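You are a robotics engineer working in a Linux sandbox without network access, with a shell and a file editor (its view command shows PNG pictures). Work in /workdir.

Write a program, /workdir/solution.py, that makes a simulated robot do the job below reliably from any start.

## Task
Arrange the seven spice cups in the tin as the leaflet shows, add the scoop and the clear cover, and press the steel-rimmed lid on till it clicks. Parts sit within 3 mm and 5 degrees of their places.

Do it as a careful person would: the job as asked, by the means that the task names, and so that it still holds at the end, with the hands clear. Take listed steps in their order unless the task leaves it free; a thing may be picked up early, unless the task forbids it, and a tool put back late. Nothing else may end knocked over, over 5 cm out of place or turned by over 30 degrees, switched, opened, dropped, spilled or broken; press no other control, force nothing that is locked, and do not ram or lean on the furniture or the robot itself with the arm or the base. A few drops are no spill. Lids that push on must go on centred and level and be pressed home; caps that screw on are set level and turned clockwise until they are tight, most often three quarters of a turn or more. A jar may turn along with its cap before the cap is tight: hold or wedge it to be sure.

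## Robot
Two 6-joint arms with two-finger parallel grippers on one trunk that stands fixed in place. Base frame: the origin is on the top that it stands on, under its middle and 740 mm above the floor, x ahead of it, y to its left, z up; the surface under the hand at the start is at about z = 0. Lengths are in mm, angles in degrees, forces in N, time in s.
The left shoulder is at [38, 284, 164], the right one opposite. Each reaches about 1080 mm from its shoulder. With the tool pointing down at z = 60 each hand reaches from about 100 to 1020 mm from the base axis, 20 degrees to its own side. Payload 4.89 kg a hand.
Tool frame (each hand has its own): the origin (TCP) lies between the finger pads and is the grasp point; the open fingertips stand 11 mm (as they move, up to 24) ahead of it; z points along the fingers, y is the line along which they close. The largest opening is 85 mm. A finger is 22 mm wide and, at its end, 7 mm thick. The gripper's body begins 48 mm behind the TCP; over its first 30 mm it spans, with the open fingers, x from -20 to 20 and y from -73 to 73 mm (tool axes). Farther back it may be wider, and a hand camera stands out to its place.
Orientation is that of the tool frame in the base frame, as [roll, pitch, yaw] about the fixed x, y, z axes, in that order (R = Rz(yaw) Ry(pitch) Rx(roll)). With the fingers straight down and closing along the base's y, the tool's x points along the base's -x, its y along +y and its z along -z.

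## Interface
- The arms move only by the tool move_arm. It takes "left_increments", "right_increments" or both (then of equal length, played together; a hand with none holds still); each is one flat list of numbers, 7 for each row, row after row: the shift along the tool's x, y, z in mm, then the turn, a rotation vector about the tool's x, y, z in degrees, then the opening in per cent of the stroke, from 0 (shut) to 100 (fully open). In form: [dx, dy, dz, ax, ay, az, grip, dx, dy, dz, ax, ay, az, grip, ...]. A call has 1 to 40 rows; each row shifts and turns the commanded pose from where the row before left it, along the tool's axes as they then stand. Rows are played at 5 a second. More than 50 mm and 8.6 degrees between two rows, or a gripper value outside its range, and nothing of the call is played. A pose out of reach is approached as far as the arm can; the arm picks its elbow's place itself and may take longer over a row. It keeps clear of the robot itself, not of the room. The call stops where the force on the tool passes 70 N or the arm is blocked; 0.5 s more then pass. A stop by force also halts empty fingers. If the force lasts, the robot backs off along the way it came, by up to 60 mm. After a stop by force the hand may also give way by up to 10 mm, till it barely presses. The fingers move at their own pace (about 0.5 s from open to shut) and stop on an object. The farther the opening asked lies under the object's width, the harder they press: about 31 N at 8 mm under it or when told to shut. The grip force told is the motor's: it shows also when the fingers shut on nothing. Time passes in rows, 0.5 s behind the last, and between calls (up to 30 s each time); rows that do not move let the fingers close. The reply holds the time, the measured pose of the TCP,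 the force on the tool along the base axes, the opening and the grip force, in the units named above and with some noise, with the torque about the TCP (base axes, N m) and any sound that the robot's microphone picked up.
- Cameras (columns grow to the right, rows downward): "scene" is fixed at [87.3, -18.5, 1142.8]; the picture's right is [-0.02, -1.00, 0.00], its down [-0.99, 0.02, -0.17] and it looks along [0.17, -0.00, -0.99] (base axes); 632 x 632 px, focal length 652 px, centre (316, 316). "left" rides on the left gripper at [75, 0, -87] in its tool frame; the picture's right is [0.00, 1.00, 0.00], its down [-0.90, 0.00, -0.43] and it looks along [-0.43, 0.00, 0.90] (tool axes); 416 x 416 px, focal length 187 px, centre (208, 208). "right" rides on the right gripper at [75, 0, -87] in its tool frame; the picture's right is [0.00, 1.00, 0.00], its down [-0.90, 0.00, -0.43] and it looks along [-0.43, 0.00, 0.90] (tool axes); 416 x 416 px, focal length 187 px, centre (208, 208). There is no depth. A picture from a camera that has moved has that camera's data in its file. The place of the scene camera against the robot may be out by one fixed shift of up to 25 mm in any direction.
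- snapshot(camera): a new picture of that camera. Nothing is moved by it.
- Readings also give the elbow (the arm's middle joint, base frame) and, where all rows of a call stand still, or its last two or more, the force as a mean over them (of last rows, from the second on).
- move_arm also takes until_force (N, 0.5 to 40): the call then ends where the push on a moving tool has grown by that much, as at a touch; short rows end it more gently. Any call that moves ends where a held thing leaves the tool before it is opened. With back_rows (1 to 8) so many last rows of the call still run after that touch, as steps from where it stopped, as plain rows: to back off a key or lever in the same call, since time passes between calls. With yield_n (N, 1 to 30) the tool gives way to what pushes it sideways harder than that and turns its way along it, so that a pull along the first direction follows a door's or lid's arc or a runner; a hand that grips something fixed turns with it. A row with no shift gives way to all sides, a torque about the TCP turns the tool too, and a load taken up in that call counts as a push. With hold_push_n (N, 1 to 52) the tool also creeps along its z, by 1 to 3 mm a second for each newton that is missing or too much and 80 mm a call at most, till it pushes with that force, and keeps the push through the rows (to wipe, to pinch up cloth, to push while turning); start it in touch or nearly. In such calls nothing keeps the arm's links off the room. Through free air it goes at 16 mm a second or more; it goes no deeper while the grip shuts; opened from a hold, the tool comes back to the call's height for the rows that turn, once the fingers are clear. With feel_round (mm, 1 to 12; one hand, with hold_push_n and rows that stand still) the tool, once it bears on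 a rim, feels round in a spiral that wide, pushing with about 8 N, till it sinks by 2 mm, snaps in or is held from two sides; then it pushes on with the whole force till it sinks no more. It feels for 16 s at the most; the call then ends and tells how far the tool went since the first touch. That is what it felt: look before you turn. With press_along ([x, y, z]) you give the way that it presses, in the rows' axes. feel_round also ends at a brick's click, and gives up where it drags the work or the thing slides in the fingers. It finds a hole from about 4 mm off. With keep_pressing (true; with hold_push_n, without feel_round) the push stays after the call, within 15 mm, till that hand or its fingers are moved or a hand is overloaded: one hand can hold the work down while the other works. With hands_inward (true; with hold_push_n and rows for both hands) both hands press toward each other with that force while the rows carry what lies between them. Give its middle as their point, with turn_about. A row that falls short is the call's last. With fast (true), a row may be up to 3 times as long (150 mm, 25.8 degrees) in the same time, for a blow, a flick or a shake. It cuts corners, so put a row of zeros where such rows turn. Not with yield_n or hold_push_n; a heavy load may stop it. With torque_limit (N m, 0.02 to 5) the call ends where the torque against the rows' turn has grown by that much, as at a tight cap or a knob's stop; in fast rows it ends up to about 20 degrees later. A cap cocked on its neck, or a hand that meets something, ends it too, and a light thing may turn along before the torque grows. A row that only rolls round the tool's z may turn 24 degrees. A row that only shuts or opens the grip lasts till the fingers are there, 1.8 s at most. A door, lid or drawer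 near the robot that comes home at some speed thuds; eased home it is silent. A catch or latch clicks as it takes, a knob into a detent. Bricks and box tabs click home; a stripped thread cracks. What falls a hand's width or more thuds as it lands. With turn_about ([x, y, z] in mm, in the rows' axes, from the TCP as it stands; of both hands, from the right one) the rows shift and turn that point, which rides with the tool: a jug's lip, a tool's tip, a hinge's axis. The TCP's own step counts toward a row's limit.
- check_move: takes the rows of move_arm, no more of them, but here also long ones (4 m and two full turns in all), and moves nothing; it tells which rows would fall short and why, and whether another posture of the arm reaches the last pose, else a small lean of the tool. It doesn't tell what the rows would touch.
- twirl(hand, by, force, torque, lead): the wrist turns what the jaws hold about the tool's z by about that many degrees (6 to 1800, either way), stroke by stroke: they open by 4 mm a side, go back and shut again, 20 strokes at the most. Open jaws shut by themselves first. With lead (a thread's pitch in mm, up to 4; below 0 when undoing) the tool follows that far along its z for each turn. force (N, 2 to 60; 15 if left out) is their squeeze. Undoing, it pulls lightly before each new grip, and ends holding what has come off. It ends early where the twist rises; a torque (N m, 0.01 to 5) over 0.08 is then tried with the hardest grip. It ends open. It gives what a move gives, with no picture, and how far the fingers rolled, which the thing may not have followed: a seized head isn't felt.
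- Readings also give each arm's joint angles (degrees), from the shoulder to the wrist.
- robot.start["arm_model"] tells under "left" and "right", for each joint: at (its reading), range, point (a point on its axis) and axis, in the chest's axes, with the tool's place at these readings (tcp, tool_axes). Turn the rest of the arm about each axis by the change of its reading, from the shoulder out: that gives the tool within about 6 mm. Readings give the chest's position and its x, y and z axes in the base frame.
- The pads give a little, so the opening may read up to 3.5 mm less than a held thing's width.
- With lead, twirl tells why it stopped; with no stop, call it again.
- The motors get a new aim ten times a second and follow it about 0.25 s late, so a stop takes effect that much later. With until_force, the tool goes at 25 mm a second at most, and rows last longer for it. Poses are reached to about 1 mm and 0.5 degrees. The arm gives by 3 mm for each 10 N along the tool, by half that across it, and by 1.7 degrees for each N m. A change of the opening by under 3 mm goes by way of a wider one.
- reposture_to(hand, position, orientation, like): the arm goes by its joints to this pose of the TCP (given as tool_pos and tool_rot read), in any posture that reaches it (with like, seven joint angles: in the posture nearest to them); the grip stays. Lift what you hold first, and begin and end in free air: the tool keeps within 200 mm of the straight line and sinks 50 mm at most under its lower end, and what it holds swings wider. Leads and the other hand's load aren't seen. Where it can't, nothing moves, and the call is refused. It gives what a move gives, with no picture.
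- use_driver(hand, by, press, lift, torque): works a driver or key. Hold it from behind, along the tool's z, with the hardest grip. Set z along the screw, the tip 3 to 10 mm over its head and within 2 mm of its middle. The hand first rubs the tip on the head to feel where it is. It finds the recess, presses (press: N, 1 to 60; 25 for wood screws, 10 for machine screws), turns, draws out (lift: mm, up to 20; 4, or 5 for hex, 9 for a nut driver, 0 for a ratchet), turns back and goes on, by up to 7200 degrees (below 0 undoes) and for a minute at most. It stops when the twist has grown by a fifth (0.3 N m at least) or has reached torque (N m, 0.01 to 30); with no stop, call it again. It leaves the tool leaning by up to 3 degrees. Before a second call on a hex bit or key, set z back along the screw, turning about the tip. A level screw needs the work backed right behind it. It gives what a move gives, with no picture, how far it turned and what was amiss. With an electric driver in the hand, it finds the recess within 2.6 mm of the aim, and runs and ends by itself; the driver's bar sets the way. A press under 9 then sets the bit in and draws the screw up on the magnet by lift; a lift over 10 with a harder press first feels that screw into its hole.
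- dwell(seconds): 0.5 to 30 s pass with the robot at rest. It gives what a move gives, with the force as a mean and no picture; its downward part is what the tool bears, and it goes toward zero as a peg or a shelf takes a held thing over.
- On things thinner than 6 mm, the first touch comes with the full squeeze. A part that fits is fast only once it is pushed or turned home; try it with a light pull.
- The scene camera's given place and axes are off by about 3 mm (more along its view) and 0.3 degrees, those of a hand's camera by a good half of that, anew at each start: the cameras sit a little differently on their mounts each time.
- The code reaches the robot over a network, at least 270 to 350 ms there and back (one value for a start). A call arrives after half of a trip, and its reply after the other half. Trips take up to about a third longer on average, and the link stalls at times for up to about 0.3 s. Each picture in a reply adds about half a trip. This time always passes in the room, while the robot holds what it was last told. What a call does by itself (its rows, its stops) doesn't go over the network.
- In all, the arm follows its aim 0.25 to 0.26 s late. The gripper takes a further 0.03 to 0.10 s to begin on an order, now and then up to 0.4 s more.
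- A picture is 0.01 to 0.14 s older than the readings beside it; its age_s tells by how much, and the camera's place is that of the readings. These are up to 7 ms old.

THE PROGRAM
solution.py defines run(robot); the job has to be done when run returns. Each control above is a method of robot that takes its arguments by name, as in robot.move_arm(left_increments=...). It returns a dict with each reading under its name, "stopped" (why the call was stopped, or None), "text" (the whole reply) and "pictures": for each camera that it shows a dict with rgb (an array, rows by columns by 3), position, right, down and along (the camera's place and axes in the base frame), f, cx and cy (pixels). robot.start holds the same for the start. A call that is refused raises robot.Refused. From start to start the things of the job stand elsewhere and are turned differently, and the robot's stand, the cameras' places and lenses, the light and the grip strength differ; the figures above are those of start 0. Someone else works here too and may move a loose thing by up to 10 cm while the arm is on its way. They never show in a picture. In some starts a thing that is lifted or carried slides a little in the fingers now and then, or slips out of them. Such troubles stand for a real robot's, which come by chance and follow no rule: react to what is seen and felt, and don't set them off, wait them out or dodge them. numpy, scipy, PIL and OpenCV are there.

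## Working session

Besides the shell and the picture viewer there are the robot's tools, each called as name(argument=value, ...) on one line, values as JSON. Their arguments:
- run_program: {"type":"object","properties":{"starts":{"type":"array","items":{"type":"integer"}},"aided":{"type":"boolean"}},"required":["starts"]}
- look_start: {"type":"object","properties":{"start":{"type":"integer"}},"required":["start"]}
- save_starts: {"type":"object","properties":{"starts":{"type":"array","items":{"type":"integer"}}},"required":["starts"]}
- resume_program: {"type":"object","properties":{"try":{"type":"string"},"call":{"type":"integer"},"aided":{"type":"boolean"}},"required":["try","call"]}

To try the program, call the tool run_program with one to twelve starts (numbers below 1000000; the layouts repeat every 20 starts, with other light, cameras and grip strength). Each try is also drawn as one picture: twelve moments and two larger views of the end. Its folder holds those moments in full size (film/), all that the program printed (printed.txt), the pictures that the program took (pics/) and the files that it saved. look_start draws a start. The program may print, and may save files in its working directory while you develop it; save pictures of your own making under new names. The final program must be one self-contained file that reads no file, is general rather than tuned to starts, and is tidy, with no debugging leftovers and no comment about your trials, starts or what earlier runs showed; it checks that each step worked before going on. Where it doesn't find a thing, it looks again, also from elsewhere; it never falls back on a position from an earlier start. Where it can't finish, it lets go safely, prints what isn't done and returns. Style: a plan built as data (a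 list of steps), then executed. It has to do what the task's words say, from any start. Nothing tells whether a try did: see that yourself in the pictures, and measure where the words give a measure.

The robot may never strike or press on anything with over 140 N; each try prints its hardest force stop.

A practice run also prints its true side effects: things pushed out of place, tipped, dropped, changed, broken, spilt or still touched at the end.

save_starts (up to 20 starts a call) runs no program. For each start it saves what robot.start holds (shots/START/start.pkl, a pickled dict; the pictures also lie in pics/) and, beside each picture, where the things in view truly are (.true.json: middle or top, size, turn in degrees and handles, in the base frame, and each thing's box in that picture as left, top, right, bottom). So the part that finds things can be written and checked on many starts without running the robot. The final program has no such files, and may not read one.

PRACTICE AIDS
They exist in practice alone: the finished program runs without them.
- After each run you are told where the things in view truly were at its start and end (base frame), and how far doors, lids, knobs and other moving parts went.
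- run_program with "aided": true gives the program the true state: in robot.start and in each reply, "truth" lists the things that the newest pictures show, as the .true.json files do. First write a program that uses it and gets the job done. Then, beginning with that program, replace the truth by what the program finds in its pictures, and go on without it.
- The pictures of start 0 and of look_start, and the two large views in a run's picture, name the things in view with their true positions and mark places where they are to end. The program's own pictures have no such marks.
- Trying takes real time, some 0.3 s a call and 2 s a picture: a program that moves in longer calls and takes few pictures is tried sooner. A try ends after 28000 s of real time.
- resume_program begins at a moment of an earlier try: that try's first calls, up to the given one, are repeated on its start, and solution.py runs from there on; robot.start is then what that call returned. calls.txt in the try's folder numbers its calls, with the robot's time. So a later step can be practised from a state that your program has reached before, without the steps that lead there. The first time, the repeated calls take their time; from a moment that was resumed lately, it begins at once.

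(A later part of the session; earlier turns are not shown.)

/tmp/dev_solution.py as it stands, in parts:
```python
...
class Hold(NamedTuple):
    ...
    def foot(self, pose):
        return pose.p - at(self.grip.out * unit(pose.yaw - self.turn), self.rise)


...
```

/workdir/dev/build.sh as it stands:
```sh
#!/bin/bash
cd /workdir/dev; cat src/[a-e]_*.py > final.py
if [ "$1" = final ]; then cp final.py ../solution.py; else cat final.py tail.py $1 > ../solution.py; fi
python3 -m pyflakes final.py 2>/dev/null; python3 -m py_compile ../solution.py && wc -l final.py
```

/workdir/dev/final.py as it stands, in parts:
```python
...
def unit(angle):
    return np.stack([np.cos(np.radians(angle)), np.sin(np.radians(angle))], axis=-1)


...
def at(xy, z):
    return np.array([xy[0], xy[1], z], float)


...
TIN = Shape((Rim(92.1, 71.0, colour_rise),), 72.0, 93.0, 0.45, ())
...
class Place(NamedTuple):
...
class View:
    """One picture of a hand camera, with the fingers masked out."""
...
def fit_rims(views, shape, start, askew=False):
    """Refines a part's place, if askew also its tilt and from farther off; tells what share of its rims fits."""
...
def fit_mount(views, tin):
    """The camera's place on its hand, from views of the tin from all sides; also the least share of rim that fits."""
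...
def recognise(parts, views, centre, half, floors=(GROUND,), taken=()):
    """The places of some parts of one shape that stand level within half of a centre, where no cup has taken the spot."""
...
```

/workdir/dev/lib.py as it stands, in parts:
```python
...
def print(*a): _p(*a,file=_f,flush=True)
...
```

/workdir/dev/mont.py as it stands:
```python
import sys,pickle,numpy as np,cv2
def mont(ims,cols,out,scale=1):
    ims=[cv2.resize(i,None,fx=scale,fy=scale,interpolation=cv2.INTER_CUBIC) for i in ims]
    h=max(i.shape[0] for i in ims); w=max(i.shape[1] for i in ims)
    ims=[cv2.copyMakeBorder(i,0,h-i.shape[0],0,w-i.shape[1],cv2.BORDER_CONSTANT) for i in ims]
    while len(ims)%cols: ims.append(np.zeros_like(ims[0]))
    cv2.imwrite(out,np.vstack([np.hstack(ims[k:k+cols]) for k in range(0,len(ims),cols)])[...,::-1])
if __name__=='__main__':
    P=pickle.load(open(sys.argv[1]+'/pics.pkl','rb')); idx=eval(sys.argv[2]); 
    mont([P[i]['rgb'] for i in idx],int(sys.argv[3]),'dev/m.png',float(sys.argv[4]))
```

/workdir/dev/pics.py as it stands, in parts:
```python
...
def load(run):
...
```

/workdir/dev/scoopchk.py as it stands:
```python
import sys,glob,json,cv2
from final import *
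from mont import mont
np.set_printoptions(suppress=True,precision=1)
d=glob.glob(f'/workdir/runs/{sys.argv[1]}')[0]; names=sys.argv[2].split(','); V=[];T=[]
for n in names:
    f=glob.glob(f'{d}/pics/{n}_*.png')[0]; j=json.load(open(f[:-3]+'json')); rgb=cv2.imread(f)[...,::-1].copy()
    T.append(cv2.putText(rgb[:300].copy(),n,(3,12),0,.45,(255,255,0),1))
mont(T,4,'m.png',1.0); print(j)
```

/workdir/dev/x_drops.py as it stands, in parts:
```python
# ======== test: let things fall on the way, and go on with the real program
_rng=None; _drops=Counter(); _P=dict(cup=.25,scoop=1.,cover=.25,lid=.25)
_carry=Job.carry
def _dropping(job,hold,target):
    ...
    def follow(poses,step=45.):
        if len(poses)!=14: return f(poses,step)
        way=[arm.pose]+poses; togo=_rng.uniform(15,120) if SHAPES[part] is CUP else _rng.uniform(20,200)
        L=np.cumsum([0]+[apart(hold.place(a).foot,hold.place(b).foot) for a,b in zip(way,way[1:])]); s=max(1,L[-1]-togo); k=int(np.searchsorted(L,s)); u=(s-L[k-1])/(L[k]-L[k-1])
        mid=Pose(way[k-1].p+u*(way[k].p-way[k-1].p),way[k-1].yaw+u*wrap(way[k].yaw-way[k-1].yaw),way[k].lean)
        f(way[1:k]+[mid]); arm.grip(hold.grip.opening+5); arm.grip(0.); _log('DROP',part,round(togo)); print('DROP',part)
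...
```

View /workdir/dev/m.png

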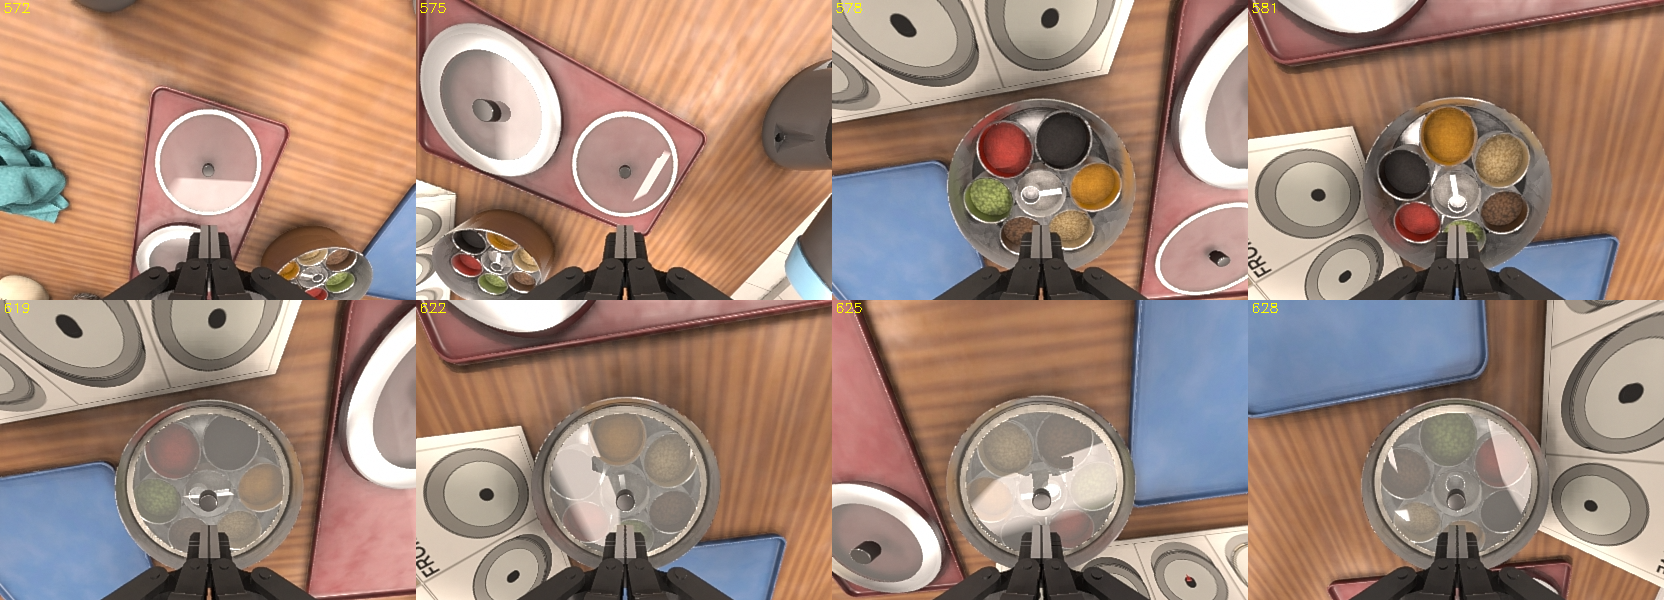

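```bash
cd /workdir/dev; cat > meas.py <<'EOF'
import sys,glob,json,cv2
from final import *
np.set_printoptions(suppress=True,precision=1)
d=glob.glob(f'/workdir/runs/{sys.argv[1]}')[0]; V=[]
for n in sys.argv[2].split(','):
    f=glob.glob(f'{d}/pics/{n}_*.png')[0]; j=json.load(open(f[:-3]+'json')); p={k:np.array(v) for k,v in j.items()}; p['rgb']=cv2.imread(f)[...,::-1].copy(); V.append(View(p,0.,np.zeros(6)))
tin=Place(at(eval(sys.argv[3]),0.)); m,s=fit_mount(V,tin); tin=fit_rims(V,TIN,tin)[0]
sc=recognise(['scoop'],V,tin.foot,70.,(28.,))['scoop']; print('tin',tin.foot,'scoop middle',sc.foot[:2]+12*unit(sc.heading),sc.foot[2],sc.heading)
EOF
python3 meas.py 040_start121 578,581,585,588 "(446,17)"
ls ../runs/040_start124/pics/*.png | sed 's/.*\///; s/.png//' | tr '\n' ' ' | cut -c700-
```

```text
tin [446.8  16.8   0. ] scoop middle [448.2  16.6] 27.7459926994959 270.0
377_right 380_right 386_right 389_right 399_right 412_right 415_right 419_right 422_right 429_left 433_left 436_left 439_left 442_left 445_left 448_left 451_left 457_left 461_left 476_left 479_left 482_left 486_left 498_left 501_left 504_left 507_left 511_left 514_left 517_left 523_left 526_left 533_left 537_left 540_left 543_left 546_left 549_left 552_left 559_left 562_left 573_left 586_left 589_left 592_left 596_left 602_left 605_left 614_left 626_left 630_left 633_left 636_left 642_right 645_right 648_right 651_right 657_right 661_right 670_right 
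```

View /workdir/runs/040_start124/film.png

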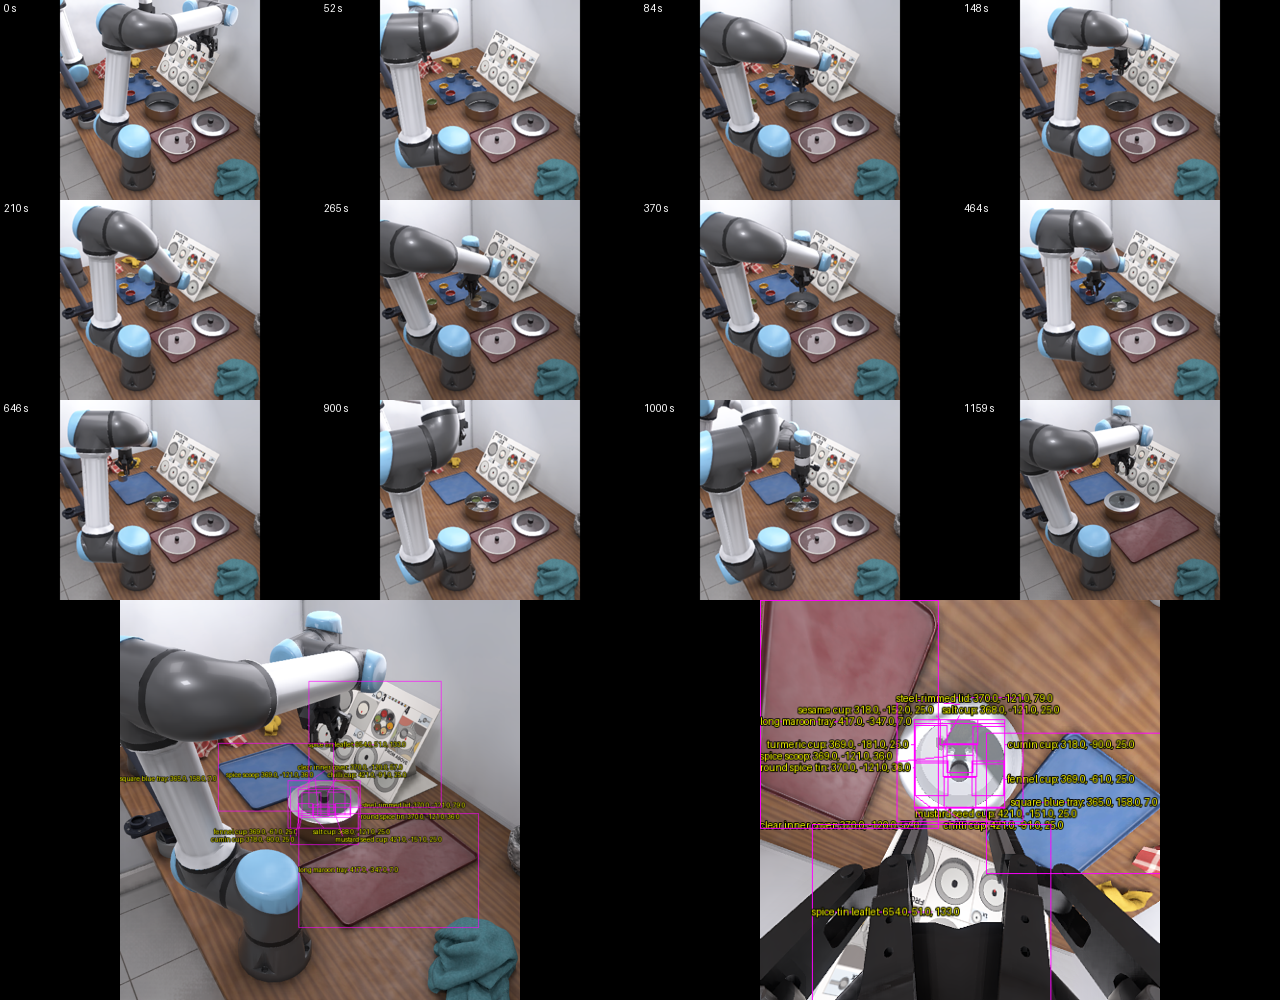

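```bash
cd /workdir/dev; N=457,461,476,479,482,486,498,501,504,507,511,514,517,523,526,533,537,540,543,546,549,552,559,562; python3 scoopchk.py 040_start124 $N >/dev/null; python3 - <<EOF
import json,numpy as np,cv2,glob
from mont import mont
T=[]
for n in "$N".split(','):
    j=json.load(open(f'/workdir/runs/040_start124/pics/{n}_left.json')); a=np.array(j['along']); d=np.array(j['down']); z=0.9*a-0.43*d; x=-0.43*a-0.9*d
    tcp=np.array(j['position'])-75*x+87*z; print(n,np.round(j['position']),'tcp',tcp.round(),'z',z.round(2))
    T.append(cv2.putText(cv2.imread(f'/workdir/runs/040_start124/pics/{n}_left.png')[:300,:,::-1].copy(),n,(3,18),0,.7,(255,255,0),2))
mont(T,6,'m.png',.7)
EOF
```

```text
457 [546. 329. 212.] tcp [527. 339. 100.] z [ 0.44 -0.24 -0.86]
461 [543. 329. 176.] tcp [524. 339.  63.] z [ 0.44 -0.23 -0.86]
476 [ 364. -196.  238.] tcp [ 369. -121.  151.] z [ 0. -0. -1.]
479 [ 296. -113.  234.] tcp [ 371. -117.  148.] z [ 0.  0. -1.]
482 [375. -44. 237.] tcp [ 371. -119.  150.] z [-0.  0. -1.]
486 [ 446. -124.  237.] tcp [ 371. -120.  150.] z [ 0.  0. -1.]
498 [ 444. -124.  238.] tcp [ 369. -119.  151.] z [ 0.    0.01 -1.  ]
501 [375. -44. 237.] tcp [ 371. -119.  150.] z [-0. -0. -1.]
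504 [ 295. -115.  237.] tcp [ 370. -119.  151.] z [ 0.  0. -1.]
507 [ 366. -195.  238.] tcp [ 370. -120.  151.] z [ 0.  0. -1.]
511 [480. 392. 317.] tcp [471. 318. 230.] z [-0.01  0.   -1.  ]
514 [396. 314. 317.] tcp [471. 319. 230.] z [-0.  0. -1.]
517 [488. 246. 317.] tcp [470. 318. 230.] z [-0. -0. -1.]
523 [595. 320. 214.] tcp [595. 342. 101.] z [ 0.01 -0.5  -0.86]
526 [595. 319. 176.] tcp [594. 340.  63.] z [ 0.02 -0.5  -0.86]
533 [483. 369. 316.] tcp [470. 296. 229.] z [-0.  0. -1.]
537 [395. 294. 317.] tcp [470. 296. 230.] z [-0.  0. -1.]
540 [484. 223. 317.] tcp [470. 296. 230.] z [-0. -0. -1.]
543 [ 367. -195.  236.] tcp [ 370. -121.  149.] z [-0. -0. -1.]
546 [ 297. -116.  237.] tcp [ 371. -119.  150.] z [-0.01  0.   -1.  ]
549 [374. -45. 237.] tcp [ 370. -119.  150.] z [-0.  0. -1.]
552 [ 446. -123.  237.] tcp [ 371. -120.  151.] z [-0. -0. -1.]
559 [593. 319. 214.] tcp [592. 340. 102.] z [ 0.   -0.5  -0.86]
562 [594. 320. 175.] tcp [592. 341.  63.] z [ 0.02 -0.5  -0.86]
```

View /workdir/dev/m.png

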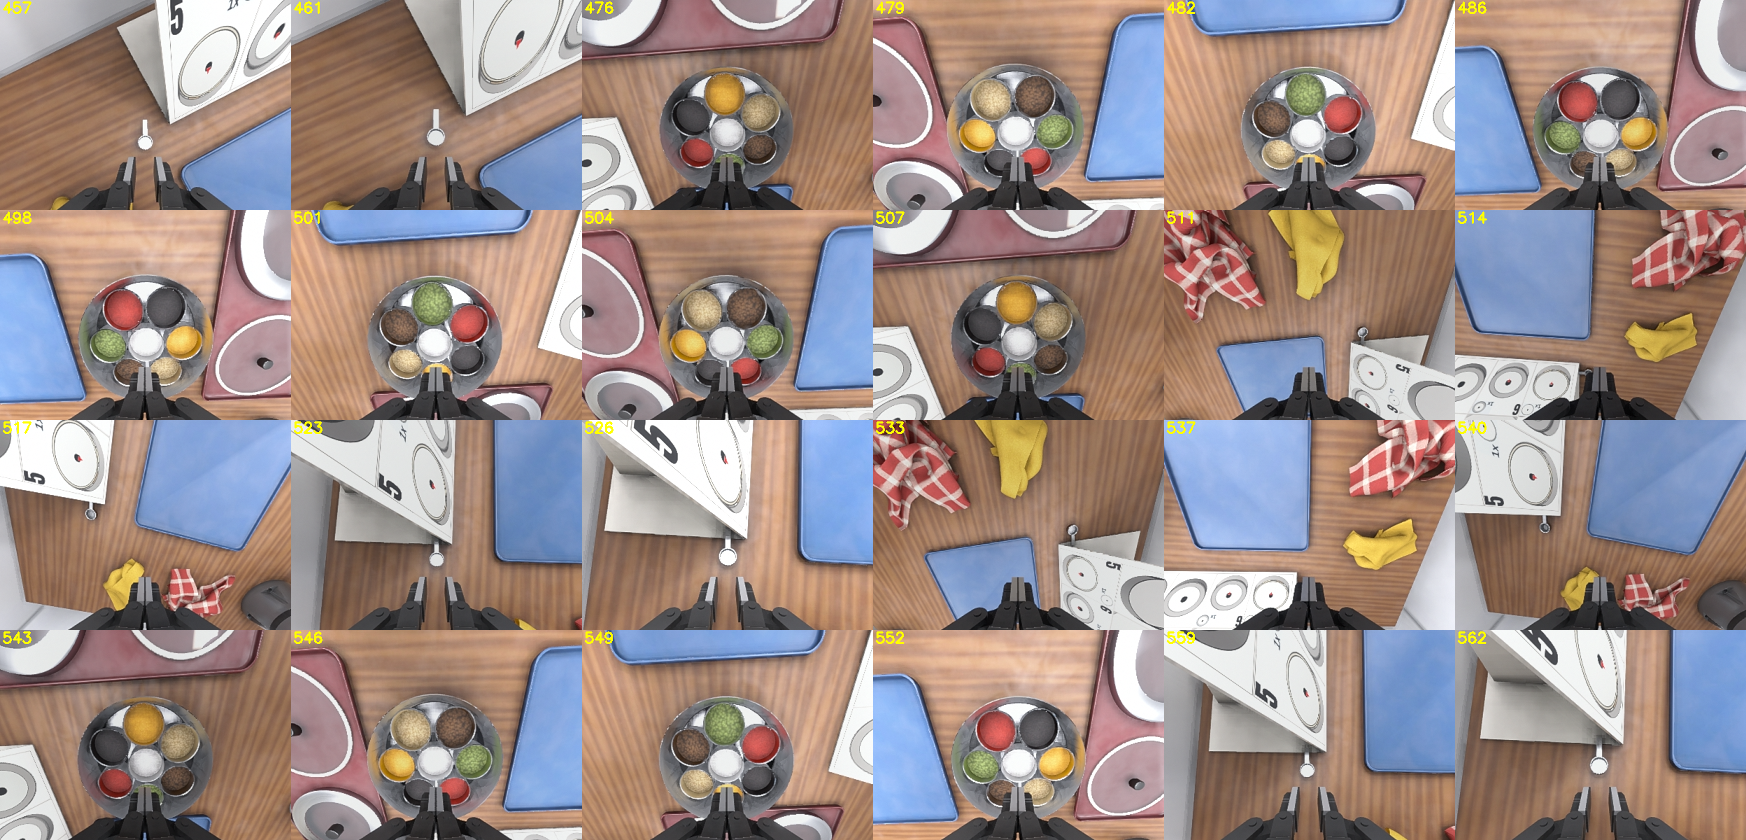

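```bash
cd /workdir/dev; sed -e 's/_P=dict(cup=.25,scoop=1.,cover=.25,lid=.25)/_P=dict(cup=.3,scoop=.7,cover=.35,lid=.35)/' -e 's/_rng.uniform(15,120)/_rng.uniform(35,110)/' x_drops.py > x_drops3.py; ./build.sh x_drops3.py
```

```text
1245 final.py
```

run_program(starts=[103,111,112,114,116,118], aided=true)

```text
start 103: the program ran to its end; ended at 1698 s after 889 calls; force stops 0; side effects: none; picture: runs/041_start103/film.png
truly, at the start (base frame, mm): round spice tin middle [437.0, -1.0, 36.0], turned -173.0 degrees; salt cup middle [449.0, 176.0, 25.0], turned 90.0 degrees; turmeric cup middle [365.0, 241.0, 25.0], turned 39.0 degrees; mustard seed cup middle [449.0, 354.0, 25.0], turned 90.0 degrees; chilli cup middle [271.0, 176.0, 25.0], turned 90.0 degrees; fennel cup middle [282.0, 67.0, 21.0], turned -62.0 degrees; cumin cup middle [449.0, 265.0, 25.0], turned 90.0 degrees; sesame cup middle [360.0, 354.0, 25.0], turned 90.0 degrees; clear inner cover middle [281.0, -263.0, 15.0], turned 85.0 degrees; steel-rimmed lid middle [488.0, -282.0, 23.0], turned 85.0 degrees; long maroon tray middle [388.0, -273.0, 7.0], turned -95.0 degrees; spice tin leaflet middle [650.0, 110.0, 133.0], turned -90.0 degrees; yellow dishcloth middle [490.0, 556.0, 18.0]; stone mortar middle [700.0, -440.0, 45.0], turned -90.0 degrees
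truly, at the end (base frame, mm): round spice tin middle [435.0, -3.0, 36.0], turned -174.0 degrees; salt cup middle [436.0, -3.0, 25.0], turned 79.0 degrees; turmeric cup middle [435.0, -62.0, 25.0], turned -27.0 degrees; mustard seed cup middle [487.0, -33.0, 25.0], turned 36.0 degrees; chilli cup middle [489.0, 26.0, 25.0], turned 50.0 degrees; fennel cup middle [437.0, 57.0, 25.0], turned 53.0 degrees; cumin cup middle [385.0, 28.0, 25.0], turned 178.0 degrees; sesame cup middle [383.0, -32.0, 25.0], turned -54.0 degrees; spice scoop middle [435.0, -1.0, 36.0], turned -91.0 degrees; clear inner cover middle [436.0, -3.0, 57.0], turned 54.0 degrees; steel-rimmed lid middle [435.0, -3.0, 79.0], turned 84.0 degrees; spice tin leaflet middle [650.0, 110.0, 133.0], turned -90.0 degrees; long maroon tray middle [388.0, -273.0, 7.0], turned -95.0 degrees; square blue tray middle [360.0, 265.0, 7.0], turned -90.0 degrees
nudge salt 1.7
nudge salt 1.7
DROP fennel
fennel: it is no longer in the fingers
aside fennel
fennel: the fingers met something on the way down
aside fennel
nudge mustard seed 1.8
nudge mustard seed 1.8
nudge sesame 1.7
DROP scoop
scoop: it is no longer in the fingers
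aside scoop
The tin is filled and its lid has clicked home.

start 111: the program ran to its end; ended at 1787 s after 717 calls; force stops 0; side effects: none; picture: runs/041_start111/film.png
truly, at the start (base frame, mm): round spice tin middle [355.0, -35.0, 36.0], turned -92.0 degrees; salt cup middle [449.0, 126.0, 25.0], turned 90.0 degrees; turmeric cup middle [118.0, 176.0, 21.0], turned -87.0 degrees; mustard seed cup middle [449.0, 304.0, 25.0], turned 90.0 degrees; chilli cup middle [158.0, -46.0, 21.0], turned 7.0 degrees; fennel cup middle [271.0, 304.0, 25.0], turned 90.0 degrees; cumin cup middle [346.0, 197.0, 25.0], turned 149.0 degrees; sesame cup middle [360.0, 304.0, 25.0], turned 90.0 degrees; spice scoop middle [518.0, 7.0, 8.0], turned 119.0 degrees; clear inner cover middle [292.0, -310.0, 15.0], turned 90.0 degrees; steel-rimmed lid middle [500.0, -310.0, 23.0], turned 90.0 degrees; spice tin leaflet middle [655.0, 112.0, 133.0], turned -89.0 degrees; square blue tray middle [360.0, 215.0, 7.0], turned -90.0 degrees; stone mortar middle [700.0, -490.0, 45.0], turned -90.0 degrees; yellow dishcloth middle [490.0, 506.0, 18.0]; lid middle [690.0, -640.0, 126.0], turned -90.0 degrees
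truly, at the end (base frame, mm): round spice tin middle [355.0, -34.0, 36.0], turned -92.0 degrees; salt cup middle [450.0, 122.0, 25.0], turned 33.0 degrees; turmeric cup middle [118.0, 176.0, 21.0], turned -87.0 degrees; mustard seed cup middle [449.0, 304.0, 25.0], turned 90.0 degrees; chilli cup middle [158.0, -46.0, 21.0], turned 7.0 degrees; fennel cup middle [271.0, 304.0, 25.0], turned 90.0 degrees; cumin cup middle [346.0, 197.0, 25.0], turned 149.0 degrees; sesame cup middle [360.0, 304.0, 25.0], turned 90.0 degrees; spice scoop middle [518.0, 7.0, 8.0], turned 119.0 degrees; clear inner cover middle [292.0, -310.0, 15.0], turned 90.0 degrees; steel-rimmed lid middle [500.0, -310.0, 23.0], turned 90.0 degrees; square blue tray middle [360.0, 215.0, 7.0], turned -90.0 degrees; spice tin leaflet middle [655.0, 112.0, 133.0], turned -89.0 degrees; long maroon tray middle [400.0, -310.0, 7.0], turned -90.0 degrees
DROP salt
salt: it is no longer in the fingers
aside salt
salt: the fingers met something on the way down
aside salt
salt: the fingers met something on the way down
aside salt
salt: the fingers met something on the way down
aside salt
salt: the fingers met something on the way down
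aside salt
salt: the fingers met something on the way down
aside salt
salt: the fingers met something on the way down
aside salt
salt: the fingers met something on the way down
salt: the fingers met something on the way down
salt: the fingers met something on the way down
salt: the fingers met something on the way down
salt: the fingers met something on the way down
Not done: salt, sesame, cumin, fennel, chilli, mustard seed, turmeric, scoop, cover, lid

start 112: the program ran to its end; ended at 2126 s after 1092 calls; force stops 0; side effects: none; picture: runs/041_start112/film.png
truly, at the start (base frame, mm): round spice tin middle [276.0, 12.0, 36.0], turned 79.0 degrees; salt cup middle [417.0, 272.0, 25.0], turned 73.0 degrees; turmeric cup middle [289.0, 293.0, 25.0], turned 91.0 degrees; mustard seed cup middle [124.0, 241.0, 21.0], turned 168.0 degrees; chilli cup middle [459.0, -74.0, 21.0], turned 63.0 degrees; fennel cup middle [287.0, 382.0, 25.0], turned 91.0 degrees; cumin cup middle [469.0, 50.0, 21.0], turned -138.0 degrees; sesame cup middle [416.0, 367.0, 25.0], turned -159.0 degrees; spice scoop middle [353.0, 245.0, 12.0], turned 81.0 degrees; clear inner cover middle [269.0, -267.0, 15.0], turned 79.0 degrees; steel-rimmed lid middle [473.0, -307.0, 23.0], turned 79.0 degrees; spice tin leaflet middle [643.0, 88.0, 133.0], turned -93.0 degrees; square blue tray middle [378.0, 295.0, 7.0], turned -89.0 degrees; long maroon tray middle [375.0, -288.0, 7.0], turned -101.0 degrees; stone mortar middle [700.0, -440.0, 45.0], turned -90.0 degrees; yellow dishcloth middle [490.0, 556.0, 18.0]
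truly, at the end (base frame, mm): round spice tin middle [276.0, 12.0, 36.0], turned 78.0 degrees; salt cup middle [276.0, 12.0, 25.0], turned 56.0 degrees; turmeric cup middle [277.0, -49.0, 25.0], turned 112.0 degrees; mustard seed cup middle [328.0, -19.0, 25.0], turned 58.0 degrees; chilli cup middle [328.0, 42.0, 25.0], turned -14.0 degrees; fennel cup middle [276.0, 72.0, 25.0], turned 52.0 degrees; cumin cup middle [224.0, 42.0, 25.0], turned -39.0 degrees; sesame cup middle [223.0, -17.0, 25.0], turned -97.0 degrees; spice scoop middle [276.0, 11.0, 36.0], turned -90.0 degrees; clear inner cover middle [275.0, 11.0, 57.0], turned 49.0 degrees; steel-rimmed lid middle [276.0, 12.0, 79.0], turned 139.0 degrees; square blue tray middle [378.0, 295.0, 7.0], turned -89.0 degrees; long maroon tray middle [375.0, -288.0, 7.0], turned -101.0 degrees; spice tin leaflet middle [643.0, 88.0, 133.0], turned -93.0 degrees
nudge salt 1.7
DROP sesame
sesame: it is no longer in the fingers
aside sesame
DROP cumin
cumin: it is no longer in the fingers
aside cumin
cumin: stopped in row 6 (left hand): the held thing left the tool
DROP fennel
fennel: it is no longer in the fingers
aside fennel
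DROP chilli
chilli: it is no longer in the fingers
aside chilli
DROP turmeric
turmeric: it is no longer in the fingers
aside turmeric
nudge turmeric 2.6
The tin is filled and its lid has clicked home.

start 114: the program ran to its end; ended at 4390 s after 1730 calls; force stops 0; side effects: none; picture: runs/041_start114/film.png
truly, at the start (base frame, mm): round spice tin middle [401.0, -2.0, 36.0], turned 167.0 degrees; salt cup middle [449.0, 176.0, 25.0], turned 90.0 degrees; turmeric cup middle [243.0, 42.0, 21.0], turned 82.0 degrees; mustard seed cup middle [449.0, 354.0, 25.0], turned 90.0 degrees; chilli cup middle [271.0, 176.0, 25.0], turned 90.0 degrees; fennel cup middle [271.0, 354.0, 25.0], turned 90.0 degrees; cumin cup middle [449.0, 265.0, 25.0], turned 90.0 degrees; sesame cup middle [132.0, 212.0, 21.0], turned 90.0 degrees; spice scoop middle [174.0, 66.0, 8.0], turned -90.0 degrees; clear inner cover middle [303.0, -247.0, 15.0], turned 92.0 degrees; steel-rimmed lid middle [511.0, -241.0, 23.0], turned 92.0 degrees; long maroon tray middle [411.0, -244.0, 7.0], turned -88.0 degrees; yellow dishcloth middle [490.0, 556.0, 18.0]; spice tin leaflet middle [655.0, 106.0, 133.0], turned -91.0 degrees; square blue tray middle [360.0, 265.0, 7.0], turned -90.0 degrees; stone mortar middle [700.0, -440.0, 45.0], turned -90.0 degrees
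truly, at the end (base frame, mm): round spice tin middle [401.0, -1.0, 36.0], turned 167.0 degrees; salt cup middle [400.0, 0.0, 25.0], turned 87.0 degrees; turmeric cup middle [402.0, -60.0, 25.0], turned 10.0 degrees; mustard seed cup middle [453.0, -30.0, 25.0], turned 43.0 degrees; chilli cup middle [452.0, 29.0, 25.0], turned 50.0 degrees; fennel cup middle [401.0, 60.0, 25.0], turned 54.0 degrees; cumin cup middle [349.0, 31.0, 25.0], turned -10.0 degrees; sesame cup middle [348.0, -31.0, 25.0], turned 40.0 degrees; spice scoop middle [400.0, 0.0, 36.0], turned -90.0 degrees; clear inner cover middle [271.0, 176.0, 24.0], turned 133.0 degrees; steel-rimmed lid middle [487.0, -251.0, 23.0], turned 91.0 degrees; spice tin leaflet middle [655.0, 106.0, 133.0], turned -91.0 degrees; long maroon tray middle [411.0, -246.0, 7.0], turned -89.0 degrees; square blue tray middle [360.0, 265.0, 7.0], turned -90.0 degrees
DROP fennel
fennel: it is no longer in the fingers
DROP turmeric
turmeric: it is no longer in the fingers
DROP scoop
scoop: it is no longer in the fingers
aside scoop
scoop: the fingers met something on the way down
aside scoop
scoop: the fingers met something on the way down
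aside scoop
aside scoop
scoop: the fingers met something on the way down
aside scoop
scoop: the fingers met something on the way down
aside scoop
scoop: the fingers met something on the way down
aside scoop
scoop: the fingers met something on the way down
aside scoop
scoop: the fingers met something on the way down
aside scoop
scoop: the fingers met something on the way down
aside scoop
scoop: the fingers met something on the way down
aside scoop
scoop: the fingers met something on the way down
aside scoop
scoop: the fingers met something on the way down
aside scoop
scoop: the fingers met something on the way down
aside scoop
scoop: the fingers met something on the way down
aside scoop
scoop: the fingers met something on the way down
aside scoop
nudge salt 3.1
cover: it is not where it was
cover: the fingers did not close on it
solution.py:433: RuntimeWarning: divide by zero encountered in divide
  x, y = x / z, y / z
solution.py:437: RuntimeWarning: invalid value encountered in subtract
  total += np.sum(seen * (edges[..., 0] * (dy * dy - dx * dx) - edges[..., 1] * 2.0 * dx * dy) / length, axis=1)
solution.py:437: RuntimeWarning: invalid value encountered in multiply
  total += np.sum(seen * (edges[..., 0] * (dy * dy - dx * dx) - edges[..., 1] * 2.0 * dx * dy) / length, axis=1)
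solution.py:438: RuntimeWarning: invalid value encountered in multiply
  weight += np.sum(seen * edges[..., 2] * length, axis=1)
cover: the fingers did not close on it
cover: the fingers met something on the way down
cover: the fingers met something on the way down
cover: the fingers met something on the way down
cover: the fingers did not close on it
cover: the fingers did not close on it
cover: the fingers met something on the way down
cover: the fingers met something on the way down
Not done: cover, lid

start 116: the program ran to its end; ended at 4058 s after 1637 calls; force stops 0; side effects: none; picture: runs/041_start116/film.png
truly, at the start (base frame, mm): round spice tin middle [324.0, 58.0, 36.0], turned -95.0 degrees; salt cup middle [399.0, 226.0, 25.0], turned 90.0 degrees; turmeric cup middle [221.0, 315.0, 25.0], turned 90.0 degrees; mustard seed cup middle [399.0, 404.0, 25.0], turned 90.0 degrees; chilli cup middle [221.0, 226.0, 25.0], turned 90.0 degrees; fennel cup middle [163.0, 116.0, 21.0], turned 95.0 degrees; cumin cup middle [399.0, 315.0, 25.0], turned 90.0 degrees; sesame cup middle [310.0, 404.0, 25.0], turned 90.0 degrees; spice scoop middle [62.0, 273.0, 8.0], turned 105.0 degrees; clear inner cover middle [237.0, -177.0, 15.0], turned 90.0 degrees; steel-rimmed lid middle [445.0, -178.0, 23.0], turned 90.0 degrees; yellow dishcloth middle [440.0, 606.0, 18.0]; spice tin leaflet middle [579.0, 216.0, 133.0], turned -88.0 degrees; red checked cloth middle [252.0, 620.0, 24.0]; square blue tray middle [310.0, 315.0, 7.0], turned -90.0 degrees; long maroon tray middle [345.0, -177.0, 7.0], turned -90.0 degrees
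truly, at the end (base frame, mm): round spice tin middle [323.0, 57.0, 36.0], turned -95.0 degrees; salt cup middle [322.0, 57.0, 25.0], turned -28.0 degrees; turmeric cup middle [323.0, -2.0, 25.0], turned 126.0 degrees; mustard seed cup middle [375.0, 27.0, 25.0], turned 47.0 degrees; chilli cup middle [375.0, 86.0, 25.0], turned 110.0 degrees; fennel cup middle [322.0, 116.0, 25.0], turned 113.0 degrees; cumin cup middle [272.0, 87.0, 25.0], turned -170.0 degrees; sesame cup middle [272.0, 27.0, 25.0], turned -53.0 degrees; spice scoop middle [227.0, 328.0, 12.0], turned 76.0 degrees; clear inner cover middle [237.0, -177.0, 15.0], turned 90.0 degrees; steel-rimmed lid middle [445.0, -178.0, 23.0], turned 90.0 degrees; square blue tray middle [313.0, 320.0, 7.0], turned -91.0 degrees; red checked cloth middle [252.0, 620.0, 24.0]; spice tin leaflet middle [602.0, 223.0, 133.0], turned -88.0 degrees; yellow dishcloth middle [440.0, 606.0, 18.0]
DROP salt
salt: it is no longer in the fingers
aside salt
aside salt
nudge salt 1.9
nudge sesame 2.3
nudge fennel 1.7
DROP chilli
chilli: it is no longer in the fingers
aside chilli
DROP scoop
scoop: it is no longer in the fingers
aside scoop
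scoop: it is no longer in the fingers
aside scoop
aside scoop
aside scoop
aside scoop
aside scoop
aside scoop
aside scoop
aside scoop
aside scoop
aside scoop
aside scoop
aside scoop
aside scoop
aside scoop
aside scoop
aside scoop
aside scoop
aside scoop
Not done: scoop, cover, lid

start 118: the program ran to its end; ended at 2244 s after 1078 calls; force stops 0; side effects: none; picture: runs/041_start118/film.png
truly, at the start (base frame, mm): round spice tin middle [283.0, -95.0, 36.0], turned -6.0 degrees; salt cup middle [471.0, -76.0, 21.0], turned -59.0 degrees; turmeric cup middle [83.0, 91.0, 21.0], turned 134.0 degrees; mustard seed cup middle [449.0, 254.0, 25.0], turned 90.0 degrees; chilli cup middle [347.0, 122.0, 25.0], turned 129.0 degrees; fennel cup middle [271.0, 254.0, 25.0], turned 90.0 degrees; cumin cup middle [168.0, 199.0, 21.0], turned -46.0 degrees; sesame cup middle [360.0, 254.0, 25.0], turned 90.0 degrees; spice scoop middle [412.0, 338.0, 8.0], turned -143.0 degrees; clear inner cover middle [298.0, -331.0, 15.0], turned 91.0 degrees; steel-rimmed lid middle [506.0, -329.0, 23.0], turned 91.0 degrees; spice tin leaflet middle [664.0, 30.0, 133.0], turned -91.0 degrees; yellow dishcloth middle [490.0, 456.0, 18.0]; long maroon tray middle [406.0, -330.0, 7.0], turned -89.0 degrees; red checked cloth middle [302.0, 470.0, 24.0]; square blue tray middle [360.0, 165.0, 7.0], turned -90.0 degrees
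truly, at the end (base frame, mm): round spice tin middle [288.0, -94.0, 36.0], turned -7.0 degrees; salt cup middle [288.0, -94.0, 25.0], turned -46.0 degrees; turmeric cup middle [285.0, -154.0, 25.0], turned -179.0 degrees; mustard seed cup middle [338.0, -125.0, 25.0], turned -2.0 degrees; chilli cup middle [340.0, -66.0, 25.0], turned 22.0 degrees; fennel cup middle [289.0, -34.0, 25.0], turned 110.0 degrees; cumin cup middle [237.0, -62.0, 25.0], turned -158.0 degrees; sesame cup middle [234.0, -123.0, 25.0], turned 78.0 degrees; spice scoop middle [287.0, -94.0, 36.0], turned -92.0 degrees; clear inner cover middle [288.0, -93.0, 57.0], turned -43.0 degrees; steel-rimmed lid middle [288.0, -94.0, 79.0], turned 118.0 degrees; long maroon tray middle [406.0, -330.0, 7.0], turned -89.0 degrees; square blue tray middle [370.0, 193.0, 7.0], turned -93.0 degrees; spice tin leaflet middle [664.0, 30.0, 133.0], turned -91.0 degrees
nudge fennel 2.1
DROP chilli
chilli: it is no longer in the fingers
aside chilli
nudge chilli 1.6
DROP turmeric
turmeric: it is no longer in the fingers
aside turmeric
nudge fennel 1.9
nudge chilli 2.3
nudge mustard seed 1.7
DROP scoop
scoop: it is no longer in the fingers
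aside scoop
scoop: the fingers met something on the way down
aside scoop
scoop: the fingers did not close on it
aside scoop
DROP cover
cover: it is no longer in the fingers
aside cover
The tin is filled and its lid has clicked home.
```

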